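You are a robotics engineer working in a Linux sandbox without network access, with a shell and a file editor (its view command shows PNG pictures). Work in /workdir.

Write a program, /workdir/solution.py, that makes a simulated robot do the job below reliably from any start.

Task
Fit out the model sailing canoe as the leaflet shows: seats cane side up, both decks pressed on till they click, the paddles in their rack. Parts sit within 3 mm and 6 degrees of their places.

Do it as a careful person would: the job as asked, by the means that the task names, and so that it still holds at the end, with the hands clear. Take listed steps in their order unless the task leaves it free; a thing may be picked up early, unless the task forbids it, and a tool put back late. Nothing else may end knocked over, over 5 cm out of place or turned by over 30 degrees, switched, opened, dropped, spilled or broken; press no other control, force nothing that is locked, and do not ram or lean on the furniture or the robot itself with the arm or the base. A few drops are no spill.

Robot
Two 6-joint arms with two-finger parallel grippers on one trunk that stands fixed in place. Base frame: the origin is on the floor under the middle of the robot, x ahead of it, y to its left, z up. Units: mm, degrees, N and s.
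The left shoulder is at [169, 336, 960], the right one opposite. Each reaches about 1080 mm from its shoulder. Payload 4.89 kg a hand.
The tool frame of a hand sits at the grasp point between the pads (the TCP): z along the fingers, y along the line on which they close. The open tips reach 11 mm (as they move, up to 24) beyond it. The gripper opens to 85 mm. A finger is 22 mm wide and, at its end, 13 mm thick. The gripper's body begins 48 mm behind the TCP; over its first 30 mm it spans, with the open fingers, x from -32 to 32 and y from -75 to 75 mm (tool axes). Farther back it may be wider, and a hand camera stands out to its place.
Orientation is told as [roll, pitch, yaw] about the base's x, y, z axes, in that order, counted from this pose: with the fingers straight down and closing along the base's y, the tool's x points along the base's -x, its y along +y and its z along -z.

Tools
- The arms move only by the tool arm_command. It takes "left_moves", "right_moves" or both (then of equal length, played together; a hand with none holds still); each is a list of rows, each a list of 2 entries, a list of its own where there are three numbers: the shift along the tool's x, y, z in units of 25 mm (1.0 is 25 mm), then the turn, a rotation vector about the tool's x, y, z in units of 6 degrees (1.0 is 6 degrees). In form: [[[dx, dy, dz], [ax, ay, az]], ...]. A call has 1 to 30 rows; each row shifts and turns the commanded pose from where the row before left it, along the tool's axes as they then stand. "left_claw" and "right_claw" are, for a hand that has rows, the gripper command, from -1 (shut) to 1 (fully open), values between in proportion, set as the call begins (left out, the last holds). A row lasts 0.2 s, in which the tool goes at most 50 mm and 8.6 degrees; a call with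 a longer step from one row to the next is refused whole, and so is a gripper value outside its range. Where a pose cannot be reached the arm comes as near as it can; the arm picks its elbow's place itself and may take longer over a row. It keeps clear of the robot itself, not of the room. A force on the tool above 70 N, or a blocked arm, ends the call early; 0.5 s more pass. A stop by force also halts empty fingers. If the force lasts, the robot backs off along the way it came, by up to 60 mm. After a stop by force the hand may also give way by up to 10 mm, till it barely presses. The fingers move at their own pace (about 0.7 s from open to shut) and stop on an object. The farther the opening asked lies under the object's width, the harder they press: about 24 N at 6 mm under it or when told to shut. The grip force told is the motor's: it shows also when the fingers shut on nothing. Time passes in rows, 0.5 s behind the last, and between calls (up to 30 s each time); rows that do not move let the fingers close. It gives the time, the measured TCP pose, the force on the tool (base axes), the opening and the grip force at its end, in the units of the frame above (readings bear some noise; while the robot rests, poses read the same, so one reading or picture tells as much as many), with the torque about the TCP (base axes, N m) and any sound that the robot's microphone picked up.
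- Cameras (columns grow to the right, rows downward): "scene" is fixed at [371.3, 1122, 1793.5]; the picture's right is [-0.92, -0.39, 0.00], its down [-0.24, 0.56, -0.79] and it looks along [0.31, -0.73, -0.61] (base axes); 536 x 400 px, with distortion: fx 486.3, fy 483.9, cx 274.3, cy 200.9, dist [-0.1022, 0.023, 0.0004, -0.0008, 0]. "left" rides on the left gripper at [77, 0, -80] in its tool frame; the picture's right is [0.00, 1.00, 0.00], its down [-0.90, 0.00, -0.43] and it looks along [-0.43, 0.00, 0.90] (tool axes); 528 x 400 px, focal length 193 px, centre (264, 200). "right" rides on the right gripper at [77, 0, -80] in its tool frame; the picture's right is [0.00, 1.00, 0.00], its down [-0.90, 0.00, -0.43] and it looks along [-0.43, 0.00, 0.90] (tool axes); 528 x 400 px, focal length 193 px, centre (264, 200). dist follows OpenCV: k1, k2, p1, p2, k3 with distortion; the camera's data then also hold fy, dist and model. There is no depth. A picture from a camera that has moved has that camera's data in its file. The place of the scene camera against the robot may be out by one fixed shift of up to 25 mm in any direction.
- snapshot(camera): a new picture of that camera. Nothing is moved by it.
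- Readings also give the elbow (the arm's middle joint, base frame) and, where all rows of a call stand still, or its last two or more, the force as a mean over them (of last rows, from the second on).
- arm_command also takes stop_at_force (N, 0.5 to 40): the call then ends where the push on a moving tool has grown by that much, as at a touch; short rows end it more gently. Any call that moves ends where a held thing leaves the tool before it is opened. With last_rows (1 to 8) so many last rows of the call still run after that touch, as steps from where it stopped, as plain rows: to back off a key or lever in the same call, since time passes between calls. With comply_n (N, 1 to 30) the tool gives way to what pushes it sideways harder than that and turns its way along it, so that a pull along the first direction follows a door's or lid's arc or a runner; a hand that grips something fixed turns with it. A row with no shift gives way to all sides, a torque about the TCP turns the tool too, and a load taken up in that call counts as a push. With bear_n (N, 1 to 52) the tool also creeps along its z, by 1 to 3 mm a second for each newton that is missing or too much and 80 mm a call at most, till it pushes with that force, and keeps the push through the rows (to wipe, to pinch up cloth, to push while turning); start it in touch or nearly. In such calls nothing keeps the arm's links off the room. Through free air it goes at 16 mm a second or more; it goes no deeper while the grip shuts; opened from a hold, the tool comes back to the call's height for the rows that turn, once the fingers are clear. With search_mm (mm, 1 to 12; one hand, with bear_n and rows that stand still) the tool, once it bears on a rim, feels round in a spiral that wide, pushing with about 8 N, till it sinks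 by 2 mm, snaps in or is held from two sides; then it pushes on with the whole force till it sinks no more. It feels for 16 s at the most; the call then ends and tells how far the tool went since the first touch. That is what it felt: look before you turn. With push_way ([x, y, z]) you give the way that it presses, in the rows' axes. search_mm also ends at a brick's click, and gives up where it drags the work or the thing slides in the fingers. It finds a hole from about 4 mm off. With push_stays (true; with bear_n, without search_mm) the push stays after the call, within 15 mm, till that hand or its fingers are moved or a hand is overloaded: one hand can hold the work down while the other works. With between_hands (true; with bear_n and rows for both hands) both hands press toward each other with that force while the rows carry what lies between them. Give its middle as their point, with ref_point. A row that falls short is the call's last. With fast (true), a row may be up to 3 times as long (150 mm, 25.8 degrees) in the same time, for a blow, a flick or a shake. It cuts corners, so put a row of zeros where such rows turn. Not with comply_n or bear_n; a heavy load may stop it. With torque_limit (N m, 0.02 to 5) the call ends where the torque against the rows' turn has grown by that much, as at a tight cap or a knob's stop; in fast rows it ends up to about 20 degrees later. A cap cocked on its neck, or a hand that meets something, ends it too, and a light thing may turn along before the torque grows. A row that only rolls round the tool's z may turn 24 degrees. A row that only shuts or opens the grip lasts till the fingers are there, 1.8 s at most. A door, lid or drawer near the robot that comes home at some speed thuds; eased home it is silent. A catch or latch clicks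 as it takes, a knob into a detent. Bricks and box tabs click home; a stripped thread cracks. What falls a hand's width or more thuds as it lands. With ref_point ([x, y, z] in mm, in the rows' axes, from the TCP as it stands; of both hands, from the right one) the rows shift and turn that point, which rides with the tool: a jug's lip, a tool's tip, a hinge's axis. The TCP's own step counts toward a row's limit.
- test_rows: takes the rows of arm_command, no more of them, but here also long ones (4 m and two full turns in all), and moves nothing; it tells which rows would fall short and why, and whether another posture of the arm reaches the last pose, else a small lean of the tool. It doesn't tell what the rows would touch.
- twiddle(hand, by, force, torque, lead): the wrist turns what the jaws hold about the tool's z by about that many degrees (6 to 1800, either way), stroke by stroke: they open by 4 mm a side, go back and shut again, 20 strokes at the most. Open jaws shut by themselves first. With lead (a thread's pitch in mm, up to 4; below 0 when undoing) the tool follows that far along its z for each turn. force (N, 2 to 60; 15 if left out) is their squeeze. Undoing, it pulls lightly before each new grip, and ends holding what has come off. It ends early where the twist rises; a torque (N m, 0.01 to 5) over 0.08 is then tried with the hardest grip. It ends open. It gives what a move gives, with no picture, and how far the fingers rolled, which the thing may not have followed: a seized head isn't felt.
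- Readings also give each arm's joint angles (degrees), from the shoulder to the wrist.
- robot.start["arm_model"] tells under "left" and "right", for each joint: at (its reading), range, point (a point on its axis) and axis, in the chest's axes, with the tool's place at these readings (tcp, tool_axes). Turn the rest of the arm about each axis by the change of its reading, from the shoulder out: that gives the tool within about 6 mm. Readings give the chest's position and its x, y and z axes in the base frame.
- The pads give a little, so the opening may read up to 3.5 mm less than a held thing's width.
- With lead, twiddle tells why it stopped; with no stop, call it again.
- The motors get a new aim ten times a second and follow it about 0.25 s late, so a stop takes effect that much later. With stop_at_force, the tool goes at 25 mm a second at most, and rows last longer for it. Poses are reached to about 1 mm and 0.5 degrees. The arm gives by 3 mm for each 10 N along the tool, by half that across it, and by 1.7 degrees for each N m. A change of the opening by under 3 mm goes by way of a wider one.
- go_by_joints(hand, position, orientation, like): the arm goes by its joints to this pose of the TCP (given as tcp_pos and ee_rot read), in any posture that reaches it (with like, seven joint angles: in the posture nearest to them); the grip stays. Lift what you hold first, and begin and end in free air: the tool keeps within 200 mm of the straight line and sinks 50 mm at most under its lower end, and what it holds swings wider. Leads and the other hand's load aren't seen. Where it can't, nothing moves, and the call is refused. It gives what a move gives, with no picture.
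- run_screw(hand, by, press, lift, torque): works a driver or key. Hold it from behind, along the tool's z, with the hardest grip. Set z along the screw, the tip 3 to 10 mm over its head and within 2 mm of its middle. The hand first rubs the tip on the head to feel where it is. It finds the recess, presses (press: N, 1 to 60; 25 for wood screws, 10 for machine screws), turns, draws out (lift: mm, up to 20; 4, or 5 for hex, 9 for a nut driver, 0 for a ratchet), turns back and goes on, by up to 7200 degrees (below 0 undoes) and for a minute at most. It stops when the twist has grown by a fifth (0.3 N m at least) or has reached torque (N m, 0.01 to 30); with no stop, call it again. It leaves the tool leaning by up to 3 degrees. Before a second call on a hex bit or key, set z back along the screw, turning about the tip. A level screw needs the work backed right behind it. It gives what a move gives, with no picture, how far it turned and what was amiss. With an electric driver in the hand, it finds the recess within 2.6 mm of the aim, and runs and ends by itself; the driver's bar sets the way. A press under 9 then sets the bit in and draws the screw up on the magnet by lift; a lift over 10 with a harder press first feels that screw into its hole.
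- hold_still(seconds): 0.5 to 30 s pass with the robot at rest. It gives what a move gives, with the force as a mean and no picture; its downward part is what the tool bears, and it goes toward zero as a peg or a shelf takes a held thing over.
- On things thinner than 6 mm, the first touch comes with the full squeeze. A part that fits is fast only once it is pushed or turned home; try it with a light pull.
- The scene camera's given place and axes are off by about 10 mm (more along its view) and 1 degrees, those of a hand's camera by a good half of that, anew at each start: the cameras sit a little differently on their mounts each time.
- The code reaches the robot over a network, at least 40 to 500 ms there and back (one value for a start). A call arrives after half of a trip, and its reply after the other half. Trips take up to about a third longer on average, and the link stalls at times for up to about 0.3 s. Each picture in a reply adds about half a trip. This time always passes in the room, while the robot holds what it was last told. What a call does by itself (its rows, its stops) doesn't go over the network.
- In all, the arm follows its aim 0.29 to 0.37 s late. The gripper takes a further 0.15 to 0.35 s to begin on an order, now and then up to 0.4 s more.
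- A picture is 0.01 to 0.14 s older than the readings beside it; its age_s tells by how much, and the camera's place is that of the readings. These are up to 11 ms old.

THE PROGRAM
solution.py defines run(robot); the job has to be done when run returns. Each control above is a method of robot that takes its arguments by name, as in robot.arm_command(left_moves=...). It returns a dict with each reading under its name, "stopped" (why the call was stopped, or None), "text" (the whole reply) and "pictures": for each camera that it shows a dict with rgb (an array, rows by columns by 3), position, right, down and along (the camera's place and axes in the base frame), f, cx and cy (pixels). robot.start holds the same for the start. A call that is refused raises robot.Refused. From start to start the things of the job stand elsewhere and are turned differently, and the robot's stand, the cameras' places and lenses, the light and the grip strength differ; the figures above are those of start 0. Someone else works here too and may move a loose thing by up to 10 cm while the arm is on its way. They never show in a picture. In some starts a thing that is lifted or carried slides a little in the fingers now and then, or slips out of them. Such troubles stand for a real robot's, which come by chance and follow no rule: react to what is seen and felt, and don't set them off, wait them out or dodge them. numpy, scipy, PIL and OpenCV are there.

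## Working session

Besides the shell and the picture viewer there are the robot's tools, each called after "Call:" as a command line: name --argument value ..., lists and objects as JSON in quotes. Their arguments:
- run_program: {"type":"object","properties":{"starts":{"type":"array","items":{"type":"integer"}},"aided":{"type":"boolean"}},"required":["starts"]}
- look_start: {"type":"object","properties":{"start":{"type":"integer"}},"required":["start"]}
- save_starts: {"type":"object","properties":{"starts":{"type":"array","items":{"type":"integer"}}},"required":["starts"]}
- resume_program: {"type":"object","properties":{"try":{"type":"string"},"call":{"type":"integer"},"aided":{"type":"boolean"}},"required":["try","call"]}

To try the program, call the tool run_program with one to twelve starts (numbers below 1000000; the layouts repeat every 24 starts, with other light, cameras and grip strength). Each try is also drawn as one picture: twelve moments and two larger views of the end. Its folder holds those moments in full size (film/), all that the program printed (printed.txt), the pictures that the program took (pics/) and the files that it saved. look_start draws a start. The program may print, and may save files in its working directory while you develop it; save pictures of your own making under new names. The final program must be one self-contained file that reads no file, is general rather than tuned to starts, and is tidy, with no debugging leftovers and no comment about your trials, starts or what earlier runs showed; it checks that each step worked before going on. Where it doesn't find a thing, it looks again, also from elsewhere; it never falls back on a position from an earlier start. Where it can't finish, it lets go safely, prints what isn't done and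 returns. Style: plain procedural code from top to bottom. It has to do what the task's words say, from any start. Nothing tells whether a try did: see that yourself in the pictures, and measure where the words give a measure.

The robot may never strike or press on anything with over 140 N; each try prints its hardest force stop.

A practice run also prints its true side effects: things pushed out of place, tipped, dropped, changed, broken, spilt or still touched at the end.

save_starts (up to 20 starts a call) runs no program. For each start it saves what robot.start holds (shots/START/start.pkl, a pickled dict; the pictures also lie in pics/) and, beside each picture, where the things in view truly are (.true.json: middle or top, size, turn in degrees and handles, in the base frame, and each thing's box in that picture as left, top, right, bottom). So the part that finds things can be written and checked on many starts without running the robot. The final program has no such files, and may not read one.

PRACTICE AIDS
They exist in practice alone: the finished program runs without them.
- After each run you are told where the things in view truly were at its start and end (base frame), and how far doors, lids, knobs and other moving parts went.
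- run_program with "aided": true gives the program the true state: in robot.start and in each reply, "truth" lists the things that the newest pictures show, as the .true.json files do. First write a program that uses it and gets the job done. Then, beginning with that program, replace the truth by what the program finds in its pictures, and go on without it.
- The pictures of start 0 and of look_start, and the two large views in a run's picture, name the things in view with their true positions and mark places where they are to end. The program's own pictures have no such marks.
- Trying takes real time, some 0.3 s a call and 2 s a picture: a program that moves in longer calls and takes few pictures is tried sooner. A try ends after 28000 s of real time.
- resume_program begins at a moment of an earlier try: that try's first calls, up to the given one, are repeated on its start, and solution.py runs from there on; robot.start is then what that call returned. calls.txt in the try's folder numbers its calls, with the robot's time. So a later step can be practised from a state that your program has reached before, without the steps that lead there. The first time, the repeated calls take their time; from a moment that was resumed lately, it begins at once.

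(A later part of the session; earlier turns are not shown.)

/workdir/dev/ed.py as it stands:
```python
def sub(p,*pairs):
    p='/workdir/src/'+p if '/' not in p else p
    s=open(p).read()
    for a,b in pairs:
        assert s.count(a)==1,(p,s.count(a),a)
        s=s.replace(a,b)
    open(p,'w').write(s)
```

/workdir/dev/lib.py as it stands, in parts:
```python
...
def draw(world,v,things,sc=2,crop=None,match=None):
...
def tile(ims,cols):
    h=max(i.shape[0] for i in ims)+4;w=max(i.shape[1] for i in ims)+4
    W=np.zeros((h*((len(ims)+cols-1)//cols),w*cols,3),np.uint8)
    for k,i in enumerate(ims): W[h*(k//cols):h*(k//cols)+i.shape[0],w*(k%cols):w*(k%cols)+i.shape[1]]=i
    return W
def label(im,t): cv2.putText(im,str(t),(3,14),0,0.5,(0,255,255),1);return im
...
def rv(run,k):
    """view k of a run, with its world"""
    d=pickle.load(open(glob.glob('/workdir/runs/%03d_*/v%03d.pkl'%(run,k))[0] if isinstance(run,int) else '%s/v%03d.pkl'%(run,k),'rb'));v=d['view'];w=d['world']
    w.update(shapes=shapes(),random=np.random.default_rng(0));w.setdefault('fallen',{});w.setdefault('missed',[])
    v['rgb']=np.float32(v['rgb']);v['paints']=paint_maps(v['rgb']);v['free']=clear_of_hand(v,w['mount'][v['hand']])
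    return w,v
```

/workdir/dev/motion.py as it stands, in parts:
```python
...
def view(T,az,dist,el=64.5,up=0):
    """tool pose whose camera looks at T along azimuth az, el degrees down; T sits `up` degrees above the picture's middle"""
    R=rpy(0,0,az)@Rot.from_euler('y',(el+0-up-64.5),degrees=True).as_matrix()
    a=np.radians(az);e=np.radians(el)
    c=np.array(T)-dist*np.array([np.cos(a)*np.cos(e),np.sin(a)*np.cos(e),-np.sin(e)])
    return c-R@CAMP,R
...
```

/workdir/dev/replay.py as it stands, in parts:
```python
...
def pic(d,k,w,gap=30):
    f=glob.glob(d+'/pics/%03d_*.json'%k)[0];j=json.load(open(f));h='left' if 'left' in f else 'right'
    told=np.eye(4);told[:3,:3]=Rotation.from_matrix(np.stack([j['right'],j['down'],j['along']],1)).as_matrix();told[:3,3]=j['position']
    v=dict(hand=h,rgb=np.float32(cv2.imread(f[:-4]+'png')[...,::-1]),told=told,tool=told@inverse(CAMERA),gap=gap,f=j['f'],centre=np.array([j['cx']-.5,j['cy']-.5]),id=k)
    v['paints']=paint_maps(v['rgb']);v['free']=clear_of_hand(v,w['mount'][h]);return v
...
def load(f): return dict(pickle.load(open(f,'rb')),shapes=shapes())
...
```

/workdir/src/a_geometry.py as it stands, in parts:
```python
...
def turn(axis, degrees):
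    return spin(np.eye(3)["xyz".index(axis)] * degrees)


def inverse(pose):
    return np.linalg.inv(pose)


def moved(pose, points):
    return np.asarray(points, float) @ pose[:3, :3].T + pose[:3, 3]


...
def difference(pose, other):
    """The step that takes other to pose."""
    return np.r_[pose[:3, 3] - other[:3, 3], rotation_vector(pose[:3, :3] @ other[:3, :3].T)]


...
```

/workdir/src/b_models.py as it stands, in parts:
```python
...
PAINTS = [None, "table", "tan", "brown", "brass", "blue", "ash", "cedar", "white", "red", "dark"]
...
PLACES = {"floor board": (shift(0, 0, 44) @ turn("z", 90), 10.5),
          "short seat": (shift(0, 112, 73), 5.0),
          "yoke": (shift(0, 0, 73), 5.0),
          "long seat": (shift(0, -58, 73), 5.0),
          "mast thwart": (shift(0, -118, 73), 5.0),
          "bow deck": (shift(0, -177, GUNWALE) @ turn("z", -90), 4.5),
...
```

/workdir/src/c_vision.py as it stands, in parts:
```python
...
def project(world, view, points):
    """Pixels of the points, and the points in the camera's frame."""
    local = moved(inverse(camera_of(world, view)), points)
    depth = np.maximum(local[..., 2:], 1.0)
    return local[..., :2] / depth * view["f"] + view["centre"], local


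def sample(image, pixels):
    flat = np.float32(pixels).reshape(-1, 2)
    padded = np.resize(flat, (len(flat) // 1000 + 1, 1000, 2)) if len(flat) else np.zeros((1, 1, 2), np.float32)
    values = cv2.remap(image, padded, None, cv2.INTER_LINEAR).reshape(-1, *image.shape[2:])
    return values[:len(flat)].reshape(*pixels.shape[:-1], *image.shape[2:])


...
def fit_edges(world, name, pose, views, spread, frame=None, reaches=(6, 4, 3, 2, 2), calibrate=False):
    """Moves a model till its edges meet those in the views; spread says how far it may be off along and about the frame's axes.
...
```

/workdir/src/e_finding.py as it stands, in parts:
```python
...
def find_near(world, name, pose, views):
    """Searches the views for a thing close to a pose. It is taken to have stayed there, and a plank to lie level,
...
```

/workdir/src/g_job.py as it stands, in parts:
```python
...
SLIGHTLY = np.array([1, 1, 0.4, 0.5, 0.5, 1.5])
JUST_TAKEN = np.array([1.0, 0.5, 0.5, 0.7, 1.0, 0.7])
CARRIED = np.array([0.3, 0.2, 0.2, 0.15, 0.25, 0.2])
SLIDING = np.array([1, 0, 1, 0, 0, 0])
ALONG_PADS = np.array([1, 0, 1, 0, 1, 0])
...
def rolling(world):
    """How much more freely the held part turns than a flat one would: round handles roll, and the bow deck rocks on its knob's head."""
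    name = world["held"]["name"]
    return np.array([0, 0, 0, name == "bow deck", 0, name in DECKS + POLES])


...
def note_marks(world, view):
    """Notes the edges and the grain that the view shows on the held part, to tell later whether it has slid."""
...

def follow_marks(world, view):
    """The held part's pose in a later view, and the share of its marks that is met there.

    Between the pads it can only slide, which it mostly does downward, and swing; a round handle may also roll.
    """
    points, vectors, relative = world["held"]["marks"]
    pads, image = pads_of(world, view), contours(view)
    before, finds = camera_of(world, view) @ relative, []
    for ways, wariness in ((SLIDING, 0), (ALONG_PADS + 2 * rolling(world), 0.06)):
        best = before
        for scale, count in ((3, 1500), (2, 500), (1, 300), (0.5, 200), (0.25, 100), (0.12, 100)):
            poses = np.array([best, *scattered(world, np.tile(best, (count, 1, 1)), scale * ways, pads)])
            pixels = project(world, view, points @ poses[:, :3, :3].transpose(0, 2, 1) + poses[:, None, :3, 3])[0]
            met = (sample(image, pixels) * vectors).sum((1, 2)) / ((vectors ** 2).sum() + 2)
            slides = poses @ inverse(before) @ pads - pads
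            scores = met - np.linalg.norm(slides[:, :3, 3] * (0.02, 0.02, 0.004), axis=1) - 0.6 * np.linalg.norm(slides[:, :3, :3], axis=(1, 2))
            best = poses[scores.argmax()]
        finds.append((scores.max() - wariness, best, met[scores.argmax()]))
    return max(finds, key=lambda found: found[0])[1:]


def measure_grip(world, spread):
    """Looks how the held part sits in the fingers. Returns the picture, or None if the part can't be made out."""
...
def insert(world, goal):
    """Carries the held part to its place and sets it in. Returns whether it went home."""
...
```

View /tmp/a.png

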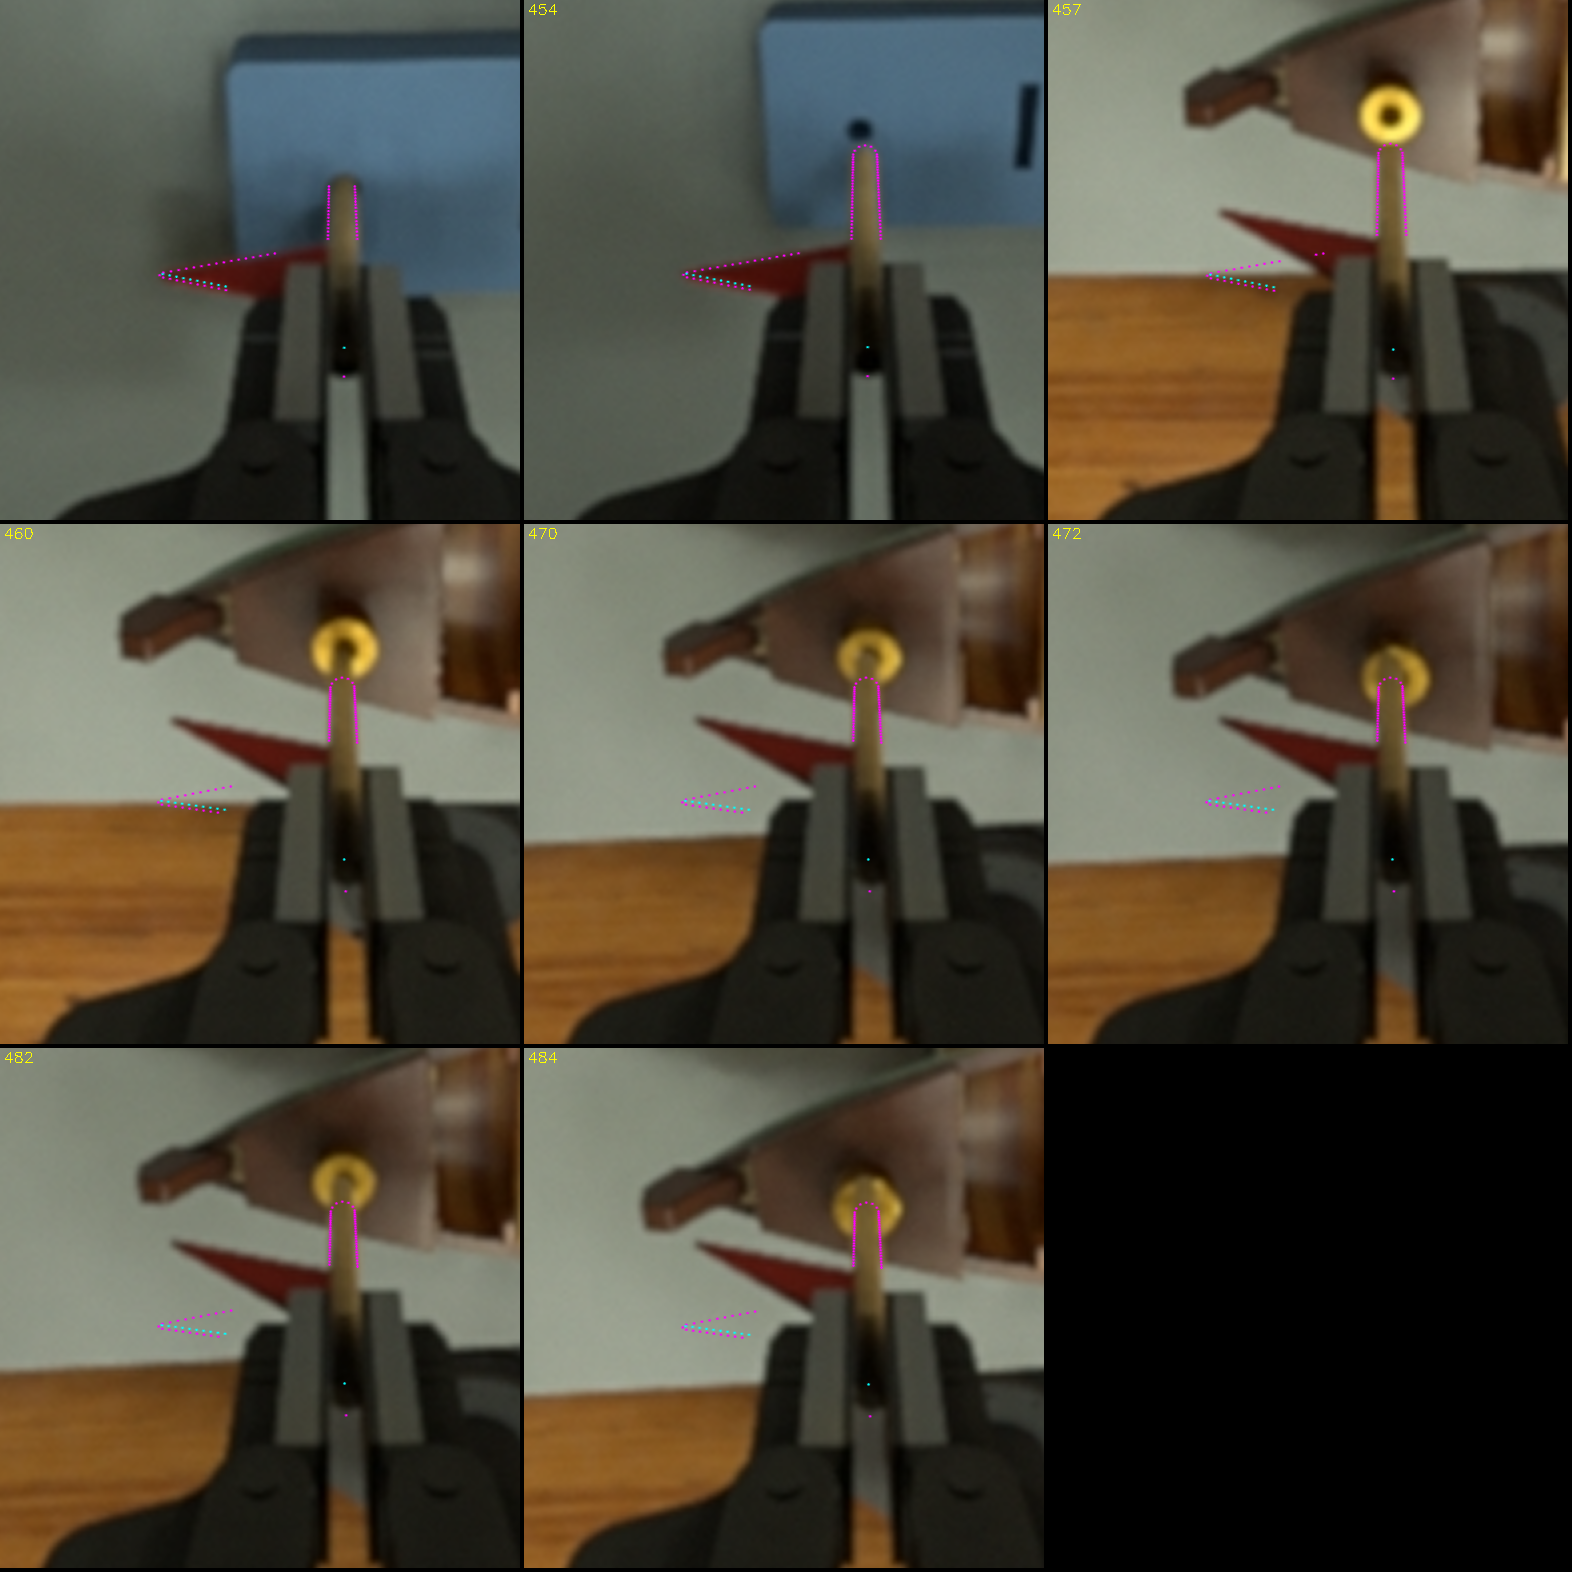

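```bash
cd /workdir && for d in runs/02[678]_start*; do awk -v d=$d '/plan mast \(|plan pennant/{f=1} /===== (mast|pennant)$/{f=0} f&&/grip share|not in place|not home|DROPPED|plan (mast|pennant) /{print d": "$0}' $d/log.txt; done | grep -v -E 'plan (mast|pennant) ' | awk '{m=0; if (match($0,/share [0-9.]+/)) {s=substr($0,RSTART+6,RLENGTH-6)+0; if (s<0.72) m=1}; if ($0 ~ /SLID|\*\*/) m=1; if (m) print}' | cut -c6-220
```

```text
026_start113: [1038 1600 p148]    grip share 0.54/277 change [-0.5  0.6  0.  -0.1  0.  -0.2] met 0.80
026_start114: [ 926 1486 p133] ** not in place pennant [-1.8 -2.9 -1.  -5.2  1.1 15.5]
026_start114: [ 950 1522 p136]    grip share 0.69/401 SLID [-0.3 -0.1 -0.8 -0.  -0.   0. ] change [-0.7  0.1  0.7 -0.1 -0.3 -1.5] met 0.73
026_start114: [ 966 1557 p139] ** not home share 0.90/471
026_start114: [ 987 1598 p142] ** not home share 0.92/495
026_start116: [1254 1761 p147]    grip share 0.69/329 change [ 0.4 -1.   0.1  0.1 -0.   0. ] met 0.84
026_start117: [ 967 1483 p131]    grip share 0.62/173 change [-0.7  0.3  0.  -0.5 -0.4  0.3] met 0.69
026_start117: [ 978 1501 p132]    grip share 0.40/182 change [-0.2  0.1 -0.4 -0.2  0.2 -0. ] met 0.47
026_start117: [ 980 1506 p133]    grip share 0.66/154 change [ 0.2 -0.1  0.7  0.1 -0.  -0. ] met 0.43
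026_start117: [1018 1565 p136] ** not in place pennant [ 0.  -0.1 -0.2 -1.2 -0.5 -9.4]
026_start117: [1018 1565 p136] ** not in place pennant [-0.5  0.3  0.8 -0.8  0.1 -5.3]
026_start118: [1063 1600 p145]    grip share 0.67/247 change [-0.  -0.7 -0.2 -0.  -0.2  0. ] met 0.68
026_start120: [1129 1664 p137] ** not in place pennant [ 0.1 -0.4 -0.4 -3.8 -0.7  9.1]
026_start120: [1129 1664 p137] ** not in place pennant [-0.5 -0.2 -0.9 -3.4 -0.2  6.8]
026_start121: [1087 1617 p129]    grip share 0.67/337 change [ 1.  -0.1 -0.2 -0.1  0.2  0. ] met 0.74
026_start122: [1084 1662 p148]    grip share 0.73/482 SLID [-0.2  0.   0.7  0.   0.   0. ] change [-0.  -0.8 -0.8  0.  -0.1  0.7] met 0.71
026_start123: [ 984 1553 p136] ** not home share 0.85/286
027_start101: [ 979 1884 p127]    grip share 0.51/245 change [ 0.9 -0.5  0.2  0.1  0.1  0.1] met 0.69
027_start102: [1298 2330 p160]    grip share 0.68/373 change [ 0.4 -0.6  0.6 -0.1  0.1  0. ] met 0.81
027_start103: [ 981 1908 p138]    grip share 0.80/445 SLID [-0.4 -0.   0.7 -0.   0.   0. ] change [-0.7 -0.6 -0.6  0.1  0.1  0.8] met 0.79
027_start103: [ 984 1913 p139]    grip share 0.82/448 SLID [ 0.1  0.  -0.9 -0.  -0.   0. ] change [-0.1 -0.   1.   0.   0.  -0.6] met 0.69
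027_start103: [ 995 1930 p140] ** not home share 0.92/432
027_start106: [1623 2724 p189]    grip share 0.67/178 change [-0.3  0.2 -0.2 -0.2 -0.2  0.1] met 0.83
027_start106: [1633 2736 p190]    grip share 0.54/213 change [ 0.8 -0.1  0.2  0.  -0.  -0.1] met 0.78
027_start107: [ 912 1822 p127]    grip share 0.60/309 change [-0.2 -0.8 -0.1 -0.1  0.   0.1] met 0.75
027_start109: [1584 2642 p167]    grip share 0.70/182 change [ 0.   0.1 -0.1  0.   0.   0.2] met 0.81
027_start109: [1596 2655 p168]    grip share 0.57/224 SLID [-0.1 -0.   1.1 -0.   0.  -0. ] change [ 0.3  0.2 -1.  -0.1  0.   0.8] met 0.73
027_start111: [1096 1970 p129]    grip share 0.70/303 change [-0.3  0.4  0.1 -0.2 -0.1 -0.2] met 0.84
027_start111: [1107 1983 p130]    grip share 0.69/368 change [1.  0.2 0.  0.1 0.2 0.2] met 0.65
028_start124: [1018 1533 p146]    grip share 0.79/444 SLID [-1.5  0.2  0.7 -0.   0.  -0. ] change [ 1.1  0.7 -1.  -0.1 -0.1 -0.2] met 0.91
028_start124: [1105 1632 p156]    grip share 0.83/343 SLID [ 0.   0.  -0.8 -0.   0.  -0. ] change [-1.5  0.3  1.2 -0.1 -0.7 -0.1] met 0.85
028_start124: [1126 1664 p159] ** not home share 0.91/443
028_start125: [1495 2040 p184]    grip share 0.62/226 change [-1.3 -0.2 -0.1 -0.  -0.4 -0.2] met 0.84
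028_start125: [1505 2056 p185]    grip share 0.37/240 change [ 0.9 -0.   0.3 -0.1  0.1  0. ] met 0.55
028_start125: [1509 2063 p186]    grip share 0.68/210 change [-0.4 -0.2  0.3  0.   0.   0.1] met 0.61
028_start125: [1551 2125 p189] ** not in place pennant [ 0.1 -0.4 -0.9 -3.5 -0.8 -9.8]
028_start125: [1551 2126 p189] ** not in place pennant [-0.6 -0.7 -0.6 -3.7 -0.2 -9.7]
028_start125: [1575 2164 p192]    grip share 0.86/244 SLID [ 0.  -0.   0.3 -0.  -0.   0. ] change [-0.9  0.3 -0.5 -0.2 -0.3  0.6] met 0.85
028_start128: [ 980 1438 p131]    grip share 0.78/449 SLID [-0.5 -0.   0.5  0.   0.   0. ] change [ 0.1 -0.9 -0.4 -0.1  0.1  1.1] met 0.75
028_start128: [ 983 1442 p132]    grip share 0.79/453 SLID [ 0.6  0.  -0.4  0.   0.   0. ] change [ 0.6  0.2  0.3  0.  -0.  -0.7] met 0.74
028_start129: [1206 1727 p166] ** DROPPED pennant [ 878.3 -265.6  932.6]
028_start129: [1371 1957 p186] ** not home share 0.87/436
028_start130: [1055 1574 p145]    grip share 0.67/263 change [ 0.1 -0.9 -0.5  0.3 -0.1  0.2] met 0.84
028_start130: [1066 1586 p146]    grip share 0.53/330 change [ 0.3  1.3  0.1 -0.   0.1  0.2] met 0.74
028_start131: [1004 1472 p130]    grip share 0.69/213 change [-1.   0.2  0.4 -0.  -0.4 -0.1] met 0.84
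028_start131: [1013 1485 p131]    grip share 0.38/245 SLID [-0.2 -0.   0.9  0.  -0.   0. ] change [-0.6 -0.5 -1.3 -0.1 -0.1  0. ] met 0.60
028_start131: [1049 1530 p135] ** not in place pennant [-0.1 -0.4 -0.3 -3.2  0.6 -4. ]
028_start131: [1049 1532 p135] ** not in place pennant [ -0.4  -0.7  -0.4  -3.5   0.2 -23.1]
028_start132: [ 874 1322 p120]    grip share 0.83/459 SLID [-0.7 -0.2 -0.3 -0.   0.   0. ] change [ 1.2  0.5  0.1 -0.   0.1  0.1] met 0.88
028_start133: [ 902 1400 p130]    grip share 0.61/234 change [-0.3  1.  -0.4 -0.2  0.1 -0. ] met 0.66
028_start135: [1037 1511 p135]    grip share 0.66/306 change [-0.7 -0.8  0.1  0.2 -0.3  0.3] met 0.86
```

```bash
cd /workdir/dev && export OMP_NUM_THREADS=1 OPENBLAS_NUM_THREADS=1; cat > roll.py <<'EOF'
from lib import *
ims=[]
for d,ks in (('026_start117',(129,130,131,132)),('028_start125',(182,183,184,185)),('028_start131',(128,129,130,131)),('026_start120',(131,132,133,134)),('026_start114',(127,128,129,130))):
    for k in ks:
        w,v=rv('/workdir/runs/'+d,k)
        n='pennant'
        ims.append(label(draw(w,v,{n:w['poses'][n]},3,(120,264,190)),'%s %d %s'%(d[-3:],k,w['held'] and 'held')))
cv2.imwrite('/tmp/a.png',tile(ims,4))
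EOF
python3 roll.py
```

```text
(no output)
```

View /tmp/a.png

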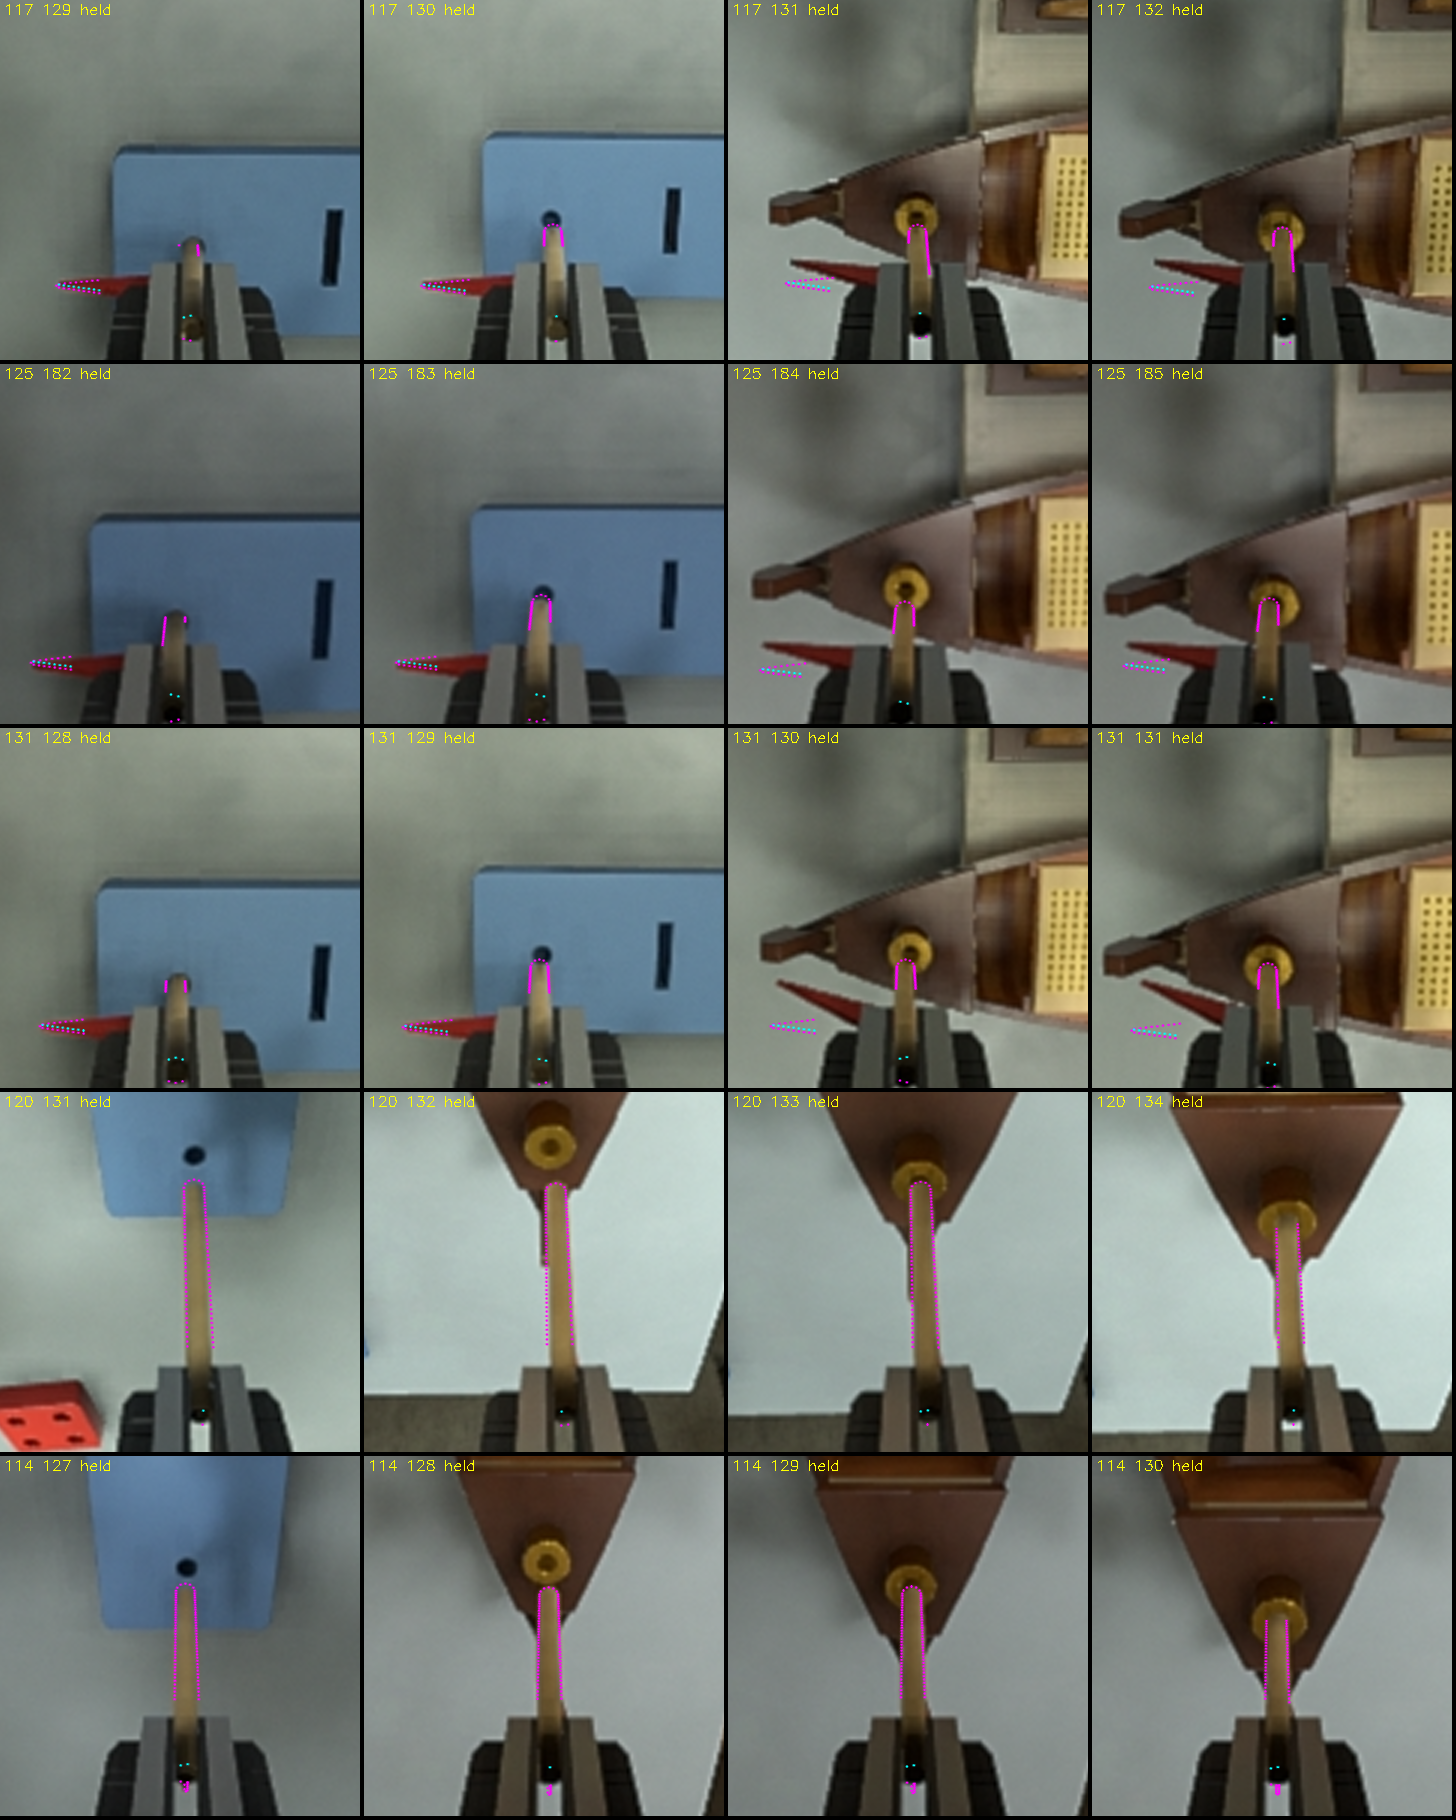

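```bash
cd /workdir && sed -n '/^def paint_maps/,/^def /p;/^def in_sight/,/^def /p;/^def sample/,/^def /p' src/c_vision.py; sed -n '/^def model/,/^def pick/p' src/*.py
```

```text
def paint_maps(rgb, backdrop=None):
    """For each paint, how likely each pixel is to show it rather than the table or the backdrop's paint, from 0 to 255."""
    features = colour_features(rgb)
    maps = np.zeros((len(PAINTS), *rgb.shape[:2]), np.float32)
    for paint, mean, spread in PALETTE + SHADED * (backdrop is not None):
        maps[PAINTS.index(paint)] += np.exp(-(((features - np.float32(mean)) / np.float32(spread)) ** 2).sum(2) / 2)
    behind = maps[PAINTS.index("table")]
    if backdrop is not None:
        behind = behind + np.max([one * cv2.dilate(np.uint8(backdrop == index), np.ones((5, 5))) for index, one in enumerate(maps)], 0)
    return np.uint8(255 * maps / (maps + behind + 0.03))


def camera_of(world, view):
def sample(image, pixels):
    flat = np.float32(pixels).reshape(-1, 2)
    padded = np.resize(flat, (len(flat) // 1000 + 1, 1000, 2)) if len(flat) else np.zeros((1, 1, 2), np.float32)
    values = cv2.remap(image, padded, None, cv2.INTER_LINEAR).reshape(-1, *image.shape[2:])
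    return values[:len(flat)].reshape(*pixels.shape[:-1], *image.shape[2:])


def clear_of_hand(view, mount):
def in_sight(world, view, points, ignore=()):
    """Which points the view shows, with none of the known things in front of them."""
    pixels, local = project(world, view, points)
    seen = (local[:, 2] > 20) & (sample(view["free"], pixels) > 0.99)
    eye = camera_of(world, view)[:3, 3]
    for name, pose in world["poses"].items():
        if name not in ignore and seen.any():
            seen[seen] = ~hidden_by(world["shapes"][name], pose, eye, points[seen])
    return seen


def visible_edges(world, view, name, pose):
def model(solids, lines=(), rough=(), step=3.0, bevel=0.0, sunk=-np.inf):
    """Samples faces and edges of convex solids, given as (corners, paint).

    Rough solids give no edges; faces below the height sunk mostly stand in a hole and give no colour.
    """
    planes, faces, edges, frame = [], [], list(lines), []
    for number, (corners, paint) in enumerate([*solids, *rough]):
        hull = ConvexHull(corners)
        planes.append(np.unique(hull.equations.round(6), axis=0))
        for index, triangle in enumerate(hull.simplices):
            a, b, c = corners[triangle]
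            normal = hull.equations[index, :3]
            area = np.linalg.norm(np.cross(b - a, c - a)) / 2
            count = int(np.ceil(area / step ** 2))
            mix = (0.3 + np.outer(np.arange(count), [0.754878, 0.569840])) % 1
            mix = np.where(mix.sum(1, keepdims=True) > 1, 1 - mix, mix)
            faces += [(*point, *normal, area / count, PAINTS.index(paint)) for point in a + mix @ [b - a, c - a]]
            for side, neighbour in enumerate(hull.neighbors[index]):
                other = hull.equations[neighbour, :3]
                if neighbour > index and normal @ other < 0.9999:
                    start, end = corners[np.delete(triangle, side)]
                    if np.cross(end - start, normal) @ other < 0:
                        start, end = end, start
                    frame += [start, end, *spaced(start, end, step)]
                    if number < len(solids):
                        edges.append((start, end, normal, other, paint, "sharp" if normal @ other < 0.7 else "round"))
    samples = np.array([(*point, *unit(end - start), *left, *right, PAINTS.index(paint), EDGE_KINDS.index(kind), number)
                        for number, (start, end, left, right, paint, kind) in enumerate(edges)
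                        for point in spaced(start, end, 0.7 * step)]).reshape(-1, 15)
    faces, frame, pieces = np.array(faces), np.array(frame), [corners for corners, _ in [*solids, *rough]]
    shape = {"planes": np.vstack(planes), "firsts": np.cumsum([0] + [len(p) for p in planes[:-1]]),
             "corners": np.vstack(pieces), "bevel": bevel, "paints": [PAINTS.index(paint) for _, paint in [*solids, *rough]],
             "solids": np.split(np.arange(sum(map(len, pieces))), np.cumsum([len(p) for p in pieces[:-1]]))}
    faces = faces[depth_in(shape, faces[:, :3] + 0.2 * faces[:, 3:6]) < 0]
    over, left, right = (depth_in(shape, samples[:, :3] + 0.3 * (a * samples[:, 6:9] + b * samples[:, 9:12])) > 0.1
                         for a, b in ((1, 1), (1, -1), (-1, 1)))
    drawn = samples[:, 14] < len(lines)
    shape["edges"] = samples[drawn | ~(over | left | right) | over & (left != right)]
    shape["faces"] = faces[(faces[:, 7] > 0) & (faces[:, 2] > sunk)]
    cloud = np.vstack([frame, faces[:, :3]])
    shape["cloud"], shape["coarse cloud"] = thinned(cloud, 0.6 * step), thinned(cloud, 5.0)
    shape["middle"] = (cloud.min(0) + cloud.max(0)) / 2
    shape["radius"] = np.linalg.norm(cloud - shape["middle"], axis=1).max()
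    pick_samples(shape)
    return shape


def pick_samples(shape, count=110):
```

```bash
cd /workdir/dev && export OMP_NUM_THREADS=1 OPENBLAS_NUM_THREADS=1; cat > roll2.py <<'EOF'
from replay import *
def flag_scores(world, view, pose):
    faces, red, angles = world["shapes"]["pennant"]["faces"], PAINTS.index("red"), np.arange(-45, 46, 1.5)
    flags = np.array([moved(pose @ turn("z", angle), faces[faces[:, 7] == red, :3]) for angle in angles])
    return angles, sample((view["paints"][red] / np.float32(255) - 0.3) * view["free"], project(world, view, flags)[0]).mean(1)
def rep(w,v,tag):
    a,s=flag_scores(w,v,v['tool']@w['held']['pose'])
    return '%s %+.0f (%.2f/%.2f)'%(tag,a[s.argmax()],s.max(),s[30])
for d in sorted(glob.glob('/workdir/runs/02[678]_start*')):
    out=[]
    fs=sorted(glob.glob(d+'/v*.pkl'))
    for k in range(110,len(fs)):
        h=pickle.load(open(fs[k],'rb'))['world']['held']
        if h and h['name']=='pennant':
            w,v=rv(d,k);out.append(rep(w,v,k))
    print(d[-3:],' | '.join(out),flush=True)
EOF
python3 roll2.py
```

```text
112 138 +0 (0.17/0.17) | 139 +0 (0.20/0.20) | 140 +2 (0.13/0.11) | 141 +0 (0.11/0.11) | 142 +0 (0.09/0.09)
113 145 +0 (0.09/0.09) | 146 +0 (0.10/0.10) | 147 +2 (0.06/0.05) | 148 +0 (0.07/0.07) | 149 +0 (0.06/0.06)
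114 126 -39 (-0.03/-0.29) | 127 -40 (-0.03/-0.30) | 128 +45 (-0.02/-0.30) | 129 +44 (-0.02/-0.30) | 130 +32 (-0.02/-0.30) | 134 +2 (0.22/0.21) | 135 +3 (0.19/0.16) | 136 +2 (0.20/0.19) | 137 +2 (0.20/0.19) | 138 +0 (0.19/0.19) | 139 +2 (0.21/0.19) | 140 +2 (0.21/0.20) | 141 +0 (0.20/0.20) | 142 +0 (0.21/0.21) | 143 +0 (0.20/0.20) | 144 +2 (0.22/0.20)
115 125 +0 (0.14/0.14) | 126 +0 (0.13/0.13) | 127 +0 (0.14/0.14) | 128 +0 (0.11/0.11) | 129 +0 (0.11/0.11)
116 144 +2 (0.13/0.13) | 145 -2 (0.14/0.14) | 146 +0 (0.11/0.11) | 147 -2 (0.14/0.13) | 148 +0 (0.13/0.13)
117 129 +0 (0.10/0.10) | 130 +0 (0.10/0.10) | 131 -10 (0.06/-0.06) | 132 -12 (0.06/-0.06) | 133 -10 (0.08/-0.06) | 137 +0 (0.22/0.22) | 138 -2 (0.22/0.21) | 139 +0 (0.23/0.23) | 140 +2 (0.22/0.20) | 141 +0 (0.22/0.22)
118 142 +0 (0.08/0.08) | 143 +0 (0.08/0.08) | 144 +0 (0.05/0.05) | 145 +0 (0.04/0.04) | 146 +0 (0.05/0.05)
119 158 +2 (0.09/0.09) | 159 +0 (0.17/0.17) | 160 +0 (0.13/0.13) | 161 +0 (0.11/0.11) | 162 +0 (0.10/0.10)
120 130 -28 (-0.11/-0.29) | 131 -21 (-0.10/-0.28) | 132 -21 (-0.09/-0.30) | 133 -30 (-0.11/-0.30) | 134 -26 (-0.11/-0.30) | 138 +2 (0.16/0.14) | 139 +2 (0.15/0.11) | 140 +2 (0.16/0.15) | 141 +0 (0.17/0.17) | 142 +0 (0.17/0.17)
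121 126 +0 (0.06/0.06) | 127 +0 (0.07/0.07) | 128 -2 (0.07/0.06) | 129 +0 (0.07/0.07) | 130 +0 (0.07/0.07)
122 145 +2 (0.05/0.05) | 146 +0 (0.03/0.03) | 147 -2 (0.05/0.05) | 148 +0 (0.06/0.06) | 149 +0 (0.07/0.07)
123 131 +0 (0.10/0.10) | 132 +0 (0.13/0.13) | 133 +2 (0.06/0.04) | 134 +0 (0.06/0.06) | 135 +2 (0.06/0.05) | 136 +2 (0.07/0.06) | 137 +0 (0.05/0.05) | 138 +0 (0.06/0.06)
100 124 +42 (-0.03/-0.30) | 125 +44 (-0.03/-0.30) | 126 +45 (-0.02/-0.30) | 127 +44 (-0.03/-0.30) | 128 +36 (-0.02/-0.30)
101 124 +0 (0.09/0.09) | 125 +0 (0.08/0.08) | 126 -2 (0.05/0.03) | 127 +0 (0.04/0.04) | 128 +0 (0.04/0.04)
102 157 +0 (0.15/0.15) | 158 +2 (0.16/0.15) | 159 -2 (0.14/0.13) | 160 +2 (0.11/0.11) | 161 +0 (0.09/0.09)
103 135 +0 (0.14/0.14) | 136 +0 (0.13/0.13) | 137 +2 (0.06/0.05) | 138 +0 (0.07/0.07) | 139 +0 (0.07/0.07) | 140 +0 (0.07/0.07) | 141 +2 (0.09/0.08) | 142 -2 (0.09/0.09)
104 124 +0 (0.17/0.17) | 125 +0 (0.13/0.13) | 126 +2 (0.07/0.07) | 127 +0 (0.08/0.08) | 128 +0 (0.10/0.10)
105 135 -3 (0.01/0.01) | 136 -2 (0.01/0.00) | 137 -2 (0.01/0.01) | 138 +2 (-0.00/-0.00) | 139 +2 (-0.01/-0.01)
106 187 +0 (0.07/0.07) | 188 +0 (0.08/0.08) | 189 -2 (0.06/0.04) | 190 -2 (0.06/0.06) | 191 +0 (0.07/0.07)
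107 124 +0 (0.11/0.11) | 125 -2 (0.12/0.10) | 126 +0 (0.05/0.05) | 127 +0 (0.07/0.07) | 128 +0 (0.08/0.08)
108 136 +0 (0.04/0.04) | 137 +0 (0.04/0.04) | 138 +0 (0.05/0.05) | 139 +0 (0.05/0.05) | 140 +0 (0.06/0.06)
109 165 -2 (0.11/0.11) | 166 -2 (0.10/0.10) | 167 -2 (0.03/0.02) | 168 -2 (0.05/0.04) | 169 +0 (0.06/0.06)
110 133 +0 (0.17/0.17) | 134 +0 (0.20/0.20) | 135 +0 (0.11/0.11) | 136 +0 (0.10/0.10) | 137 +0 (0.12/0.12)
111 127 +0 (0.07/0.07) | 128 +0 (0.05/0.05) | 129 +0 (0.04/0.04) | 130 +0 (0.04/0.04) | 131 +2 (0.03/0.03)
124 154 -38 (-0.03/-0.29) | 155 -38 (-0.03/-0.29) | 156 -44 (-0.03/-0.30) | 157 -33 (-0.02/-0.30) | 158 -34 (-0.02/-0.30) | 159 -34 (-0.02/-0.30) | 160 -36 (-0.02/-0.30) | 161 -33 (-0.02/-0.30)
125 182 +2 (0.08/0.06) | 183 +2 (0.08/0.05) | 184 -10 (0.07/-0.04) | 185 -9 (0.07/-0.04) | 186 -14 (0.08/-0.05) | 190 -2 (0.22/0.22) | 191 -3 (0.21/0.15) | 192 +2 (0.22/0.20) | 193 +0 (0.23/0.23) | 194 +2 (0.21/0.18)
126 124 -2 (0.13/0.13) | 125 +0 (0.09/0.09) | 126 +2 (0.02/0.02) | 127 +2 (0.06/0.06) | 128 -2 (0.08/0.07)
127 138 +0 (0.13/0.13) | 139 +2 (0.13/0.11) | 140 -2 (0.10/0.07) | 141 -2 (0.09/0.07) | 142 +2 (0.13/0.12)
128 128 +0 (0.16/0.16) | 129 +0 (0.14/0.14) | 130 +0 (0.11/0.11) | 131 -2 (0.08/0.08) | 132 +2 (0.09/0.09)
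129 165 +12 (-0.04/-0.06) | 181 +2 (0.01/0.01) | 182 +2 (0.01/0.01) | 183 +4 (-0.01/-0.01) | 184 +4 (0.01/0.00) | 185 +4 (0.00/0.00) | 186 +6 (-0.01/-0.01) | 187 +4 (-0.00/-0.01) | 188 +3 (-0.00/-0.01)
130 143 +0 (0.08/0.08) | 144 +0 (0.09/0.09) | 145 -2 (0.05/0.04) | 146 +0 (0.05/0.05) | 147 +0 (0.05/0.05)
131 128 +0 (0.10/0.10) | 129 +0 (0.10/0.10) | 130 -20 (0.11/-0.05) | 131 -22 (0.11/-0.06) | 132 -22 (0.15/-0.06) | 136 +2 (0.06/0.03) | 137 +2 (0.08/0.06) | 138 +0 (0.25/0.25) | 139 +0 (0.24/0.24) | 140 +0 (0.23/0.23)
132 128 -2 (0.06/0.06) | 129 -2 (0.07/0.06) | 130 +3 (0.01/-0.01) | 131 +0 (0.03/0.03) | 132 +2 (0.02/0.02)
133 127 +0 (0.10/0.10) | 128 +0 (0.09/0.09) | 129 +0 (0.04/0.04) | 130 +0 (0.04/0.04) | 131 +0 (0.07/0.07)
134 132 +0 (0.14/0.14) | 133 +0 (0.19/0.19) | 134 -2 (0.13/0.09) | 135 +2 (0.11/0.11) | 136 +0 (0.17/0.17)
135 133 +2 (0.02/0.02) | 134 -2 (0.03/0.03) | 135 +0 (0.04/0.04) | 136 +0 (0.05/0.05) | 137 +2 (0.04/0.04)
```

```bash
cd /workdir && export OMP_NUM_THREADS=1 OPENBLAS_NUM_THREADS=1; python3 - <<'EOF'
import sys; sys.path.insert(0,'dev')
from ed import sub
sub('g_job.py',
('''def follow_marks(world, view):''','''def flag_roll(world, view, pose):
    """The angle by which the pennant has rolled between the pads, if the view doesn't show its flag as at that pose."""
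    faces, red, angles = world["shapes"]["pennant"]["faces"], PAINTS.index("red"), np.arange(-45, 46, 1.5)
    flags = np.array([moved(pose @ turn("z", angle), faces[faces[:, 7] == red, :3]) for angle in angles])
    redness = sample((view["paints"][red] / np.float32(255) - 0.3) * view["free"], project(world, view, flags)[0]).mean(1)
    return angles[redness.argmax()] if redness[len(angles) // 2] < 0 and redness.max() > 0.02 else 0


def follow_marks(world, view):'''),
('''    for ways, wariness in ((SLIDING, 0), (ALONG_PADS + 2 * rolling(world), 0.06)):
        best = before
''','''    guesses = [(before, SLIDING, 0), (before, ALONG_PADS + 2 * rolling(world), 0.06)]
    roll = world["held"]["name"] == "pennant" and flag_roll(world, view, before)
    if roll:
        guesses.append((before @ turn("z", roll), SLIDING, 0))
    for start, ways, wariness in guesses:
        best = start
'''),
('''            slides = poses @ inverse(before) @ pads - pads''','''            slides = poses @ inverse(start) @ pads - pads'''),
('''    return max(finds, key=lambda found: found[0])[1:]''','''    DBG(finds)
    return max(finds, key=lambda found: found[0])[1:]'''))
EOF
cd dev; cat > roll3.py <<'EOF'
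from replay import *
import lib
lib.DBG=lambda f:print('      ',[(round(x[0],2),round(x[2],2)) for x in f])
ims=[]
def step(w,v,sp,tag):
    lib.look=lambda w,h:v
    n='pennant';H0=w['held']['pose']
    w['poses'][n]=v['tool']@H0
    r=measure_grip(w,sp)
    print(tag,difference(inverse(H0)@w['held']['pose'],np.eye(4)),r is not None)
    ims.append(label(draw(w,v,{n:w['poses'][n]},3,(120,264,190)),tag))
for d,ks in (('026_start117',(131,132)),('028_start125',(184,185)),('028_start131',(130,131))):
    w=rv('/workdir/runs/'+d,ks[0])[0]
    for k in ks: step(w,rv('/workdir/runs/'+d,k)[1],CARRIED,'%s %d'%(d[-3:],k))
d='/workdir/runs/033_start139';w=load(d+'/w0.pkl')
for n in PLACES:
    if n!='pennant': w['poses'][n]=w['poses']['hull']@PLACES[n][0];w['fitted'].append(n);w['put in'].add(n)
n='pennant'
vs=[pic(d,k,w,16) for k in (442,444)]
P=find_near(w,n,w['poses'][n],vs)[0]
v=pic(d,446,w,18);P=w['poses'][n]=fit_edges(w,n,P,vs+[v],SLIGHTLY,reaches=(3,2,2))[0]
v=pic(d,450,w,5.5)
w['held']=dict(name=n,hand='right',pose=inverse(v['tool'])@P,width=6)
note_marks(w,v)
for k,sp in ((454,JUST_TAKEN),(457,CARRIED),(460,CARRIED),(470,CARRIED),(472,CARRIED),(482,CARRIED)): step(w,pic(d,k,w,5.5),sp,k)
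cv2.imwrite('/tmp/a.png',tile(ims,4))
EOF
python3 roll3.py
```

```text
       [(np.float64(0.4), np.float32(0.4)), (np.float64(0.34), np.float32(0.4)), (np.float64(0.44), np.float32(0.45))]
117 131 [ -0.12   0.58   1.05  -0.21   0.15 -12.23] True
       [(np.float64(0.77), np.float32(0.77)), (np.float64(0.71), np.float32(0.77))]
117 132 [ 0.25 -0.38 -0.6   0.01 -0.07 -0.03] True
       [(np.float64(0.37), np.float32(0.37)), (np.float64(0.37), np.float32(0.59)), (np.float64(0.53), np.float32(0.53))]
125 184 [ 0.05 -0.93 -0.09 -0.12  0.11 -9.22] True
       [(np.float64(0.76), np.float32(0.76)), (np.float64(0.7), np.float32(0.76))]
125 185 [ 0.18  0.29 -0.41 -0.01 -0.04 -0.2 ] True
       [(np.float64(0.37), np.float32(0.38)), (np.float64(0.32), np.float32(0.39)), (np.float64(0.41), np.float32(0.41))]
131 130 [  0.55   0.64   1.07   0.1    0.12 -21.55] True
       [(np.float64(0.84), np.float32(0.84)), (np.float64(0.78), np.float32(0.84))]
131 131 [-0.02 -0.14  0.1  -0.01  0.02 -0.03] True
       [(np.float64(0.8), np.float32(0.8)), (np.float64(0.74), np.float32(0.8))]
454 [-0.15  0.57  0.04  0.25  0.04  0.06] True
       [(np.float64(0.66), np.float32(0.67)), (np.float64(0.6), np.float32(0.67)), (np.float64(0.6), np.float32(0.6))]
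457 [ 0.15  0.15  1.64  0.   -0.05  0.1 ] True
       [(np.float64(0.62), np.float32(0.62)), (np.float64(0.65), np.float32(0.81)), (np.float64(0.57), np.float32(0.58))]
460 [ 0.03  5.99  2.11  5.23 -0.07  1.84] True
       [(np.float64(0.63), np.float32(0.63)), (np.float64(0.57), np.float32(0.63)), (np.float64(0.57), np.float32(0.57))]
470 [-0.02 -0.   -0.   -0.    0.01  0.03] True
       [(np.float64(0.78), np.float32(0.78)), (np.float64(0.72), np.float32(0.78)), (np.float64(0.41), np.float32(0.49))]
472 [-0.03 -0.   -0.   -0.    0.01  0.02] True
       [(np.float64(0.77), np.float32(0.77)), (np.float64(0.71), np.float32(0.77)), (np.float64(0.48), np.float32(0.48))]
482 [-0.04  0.   -0.   -0.    0.01  0.05] True
```

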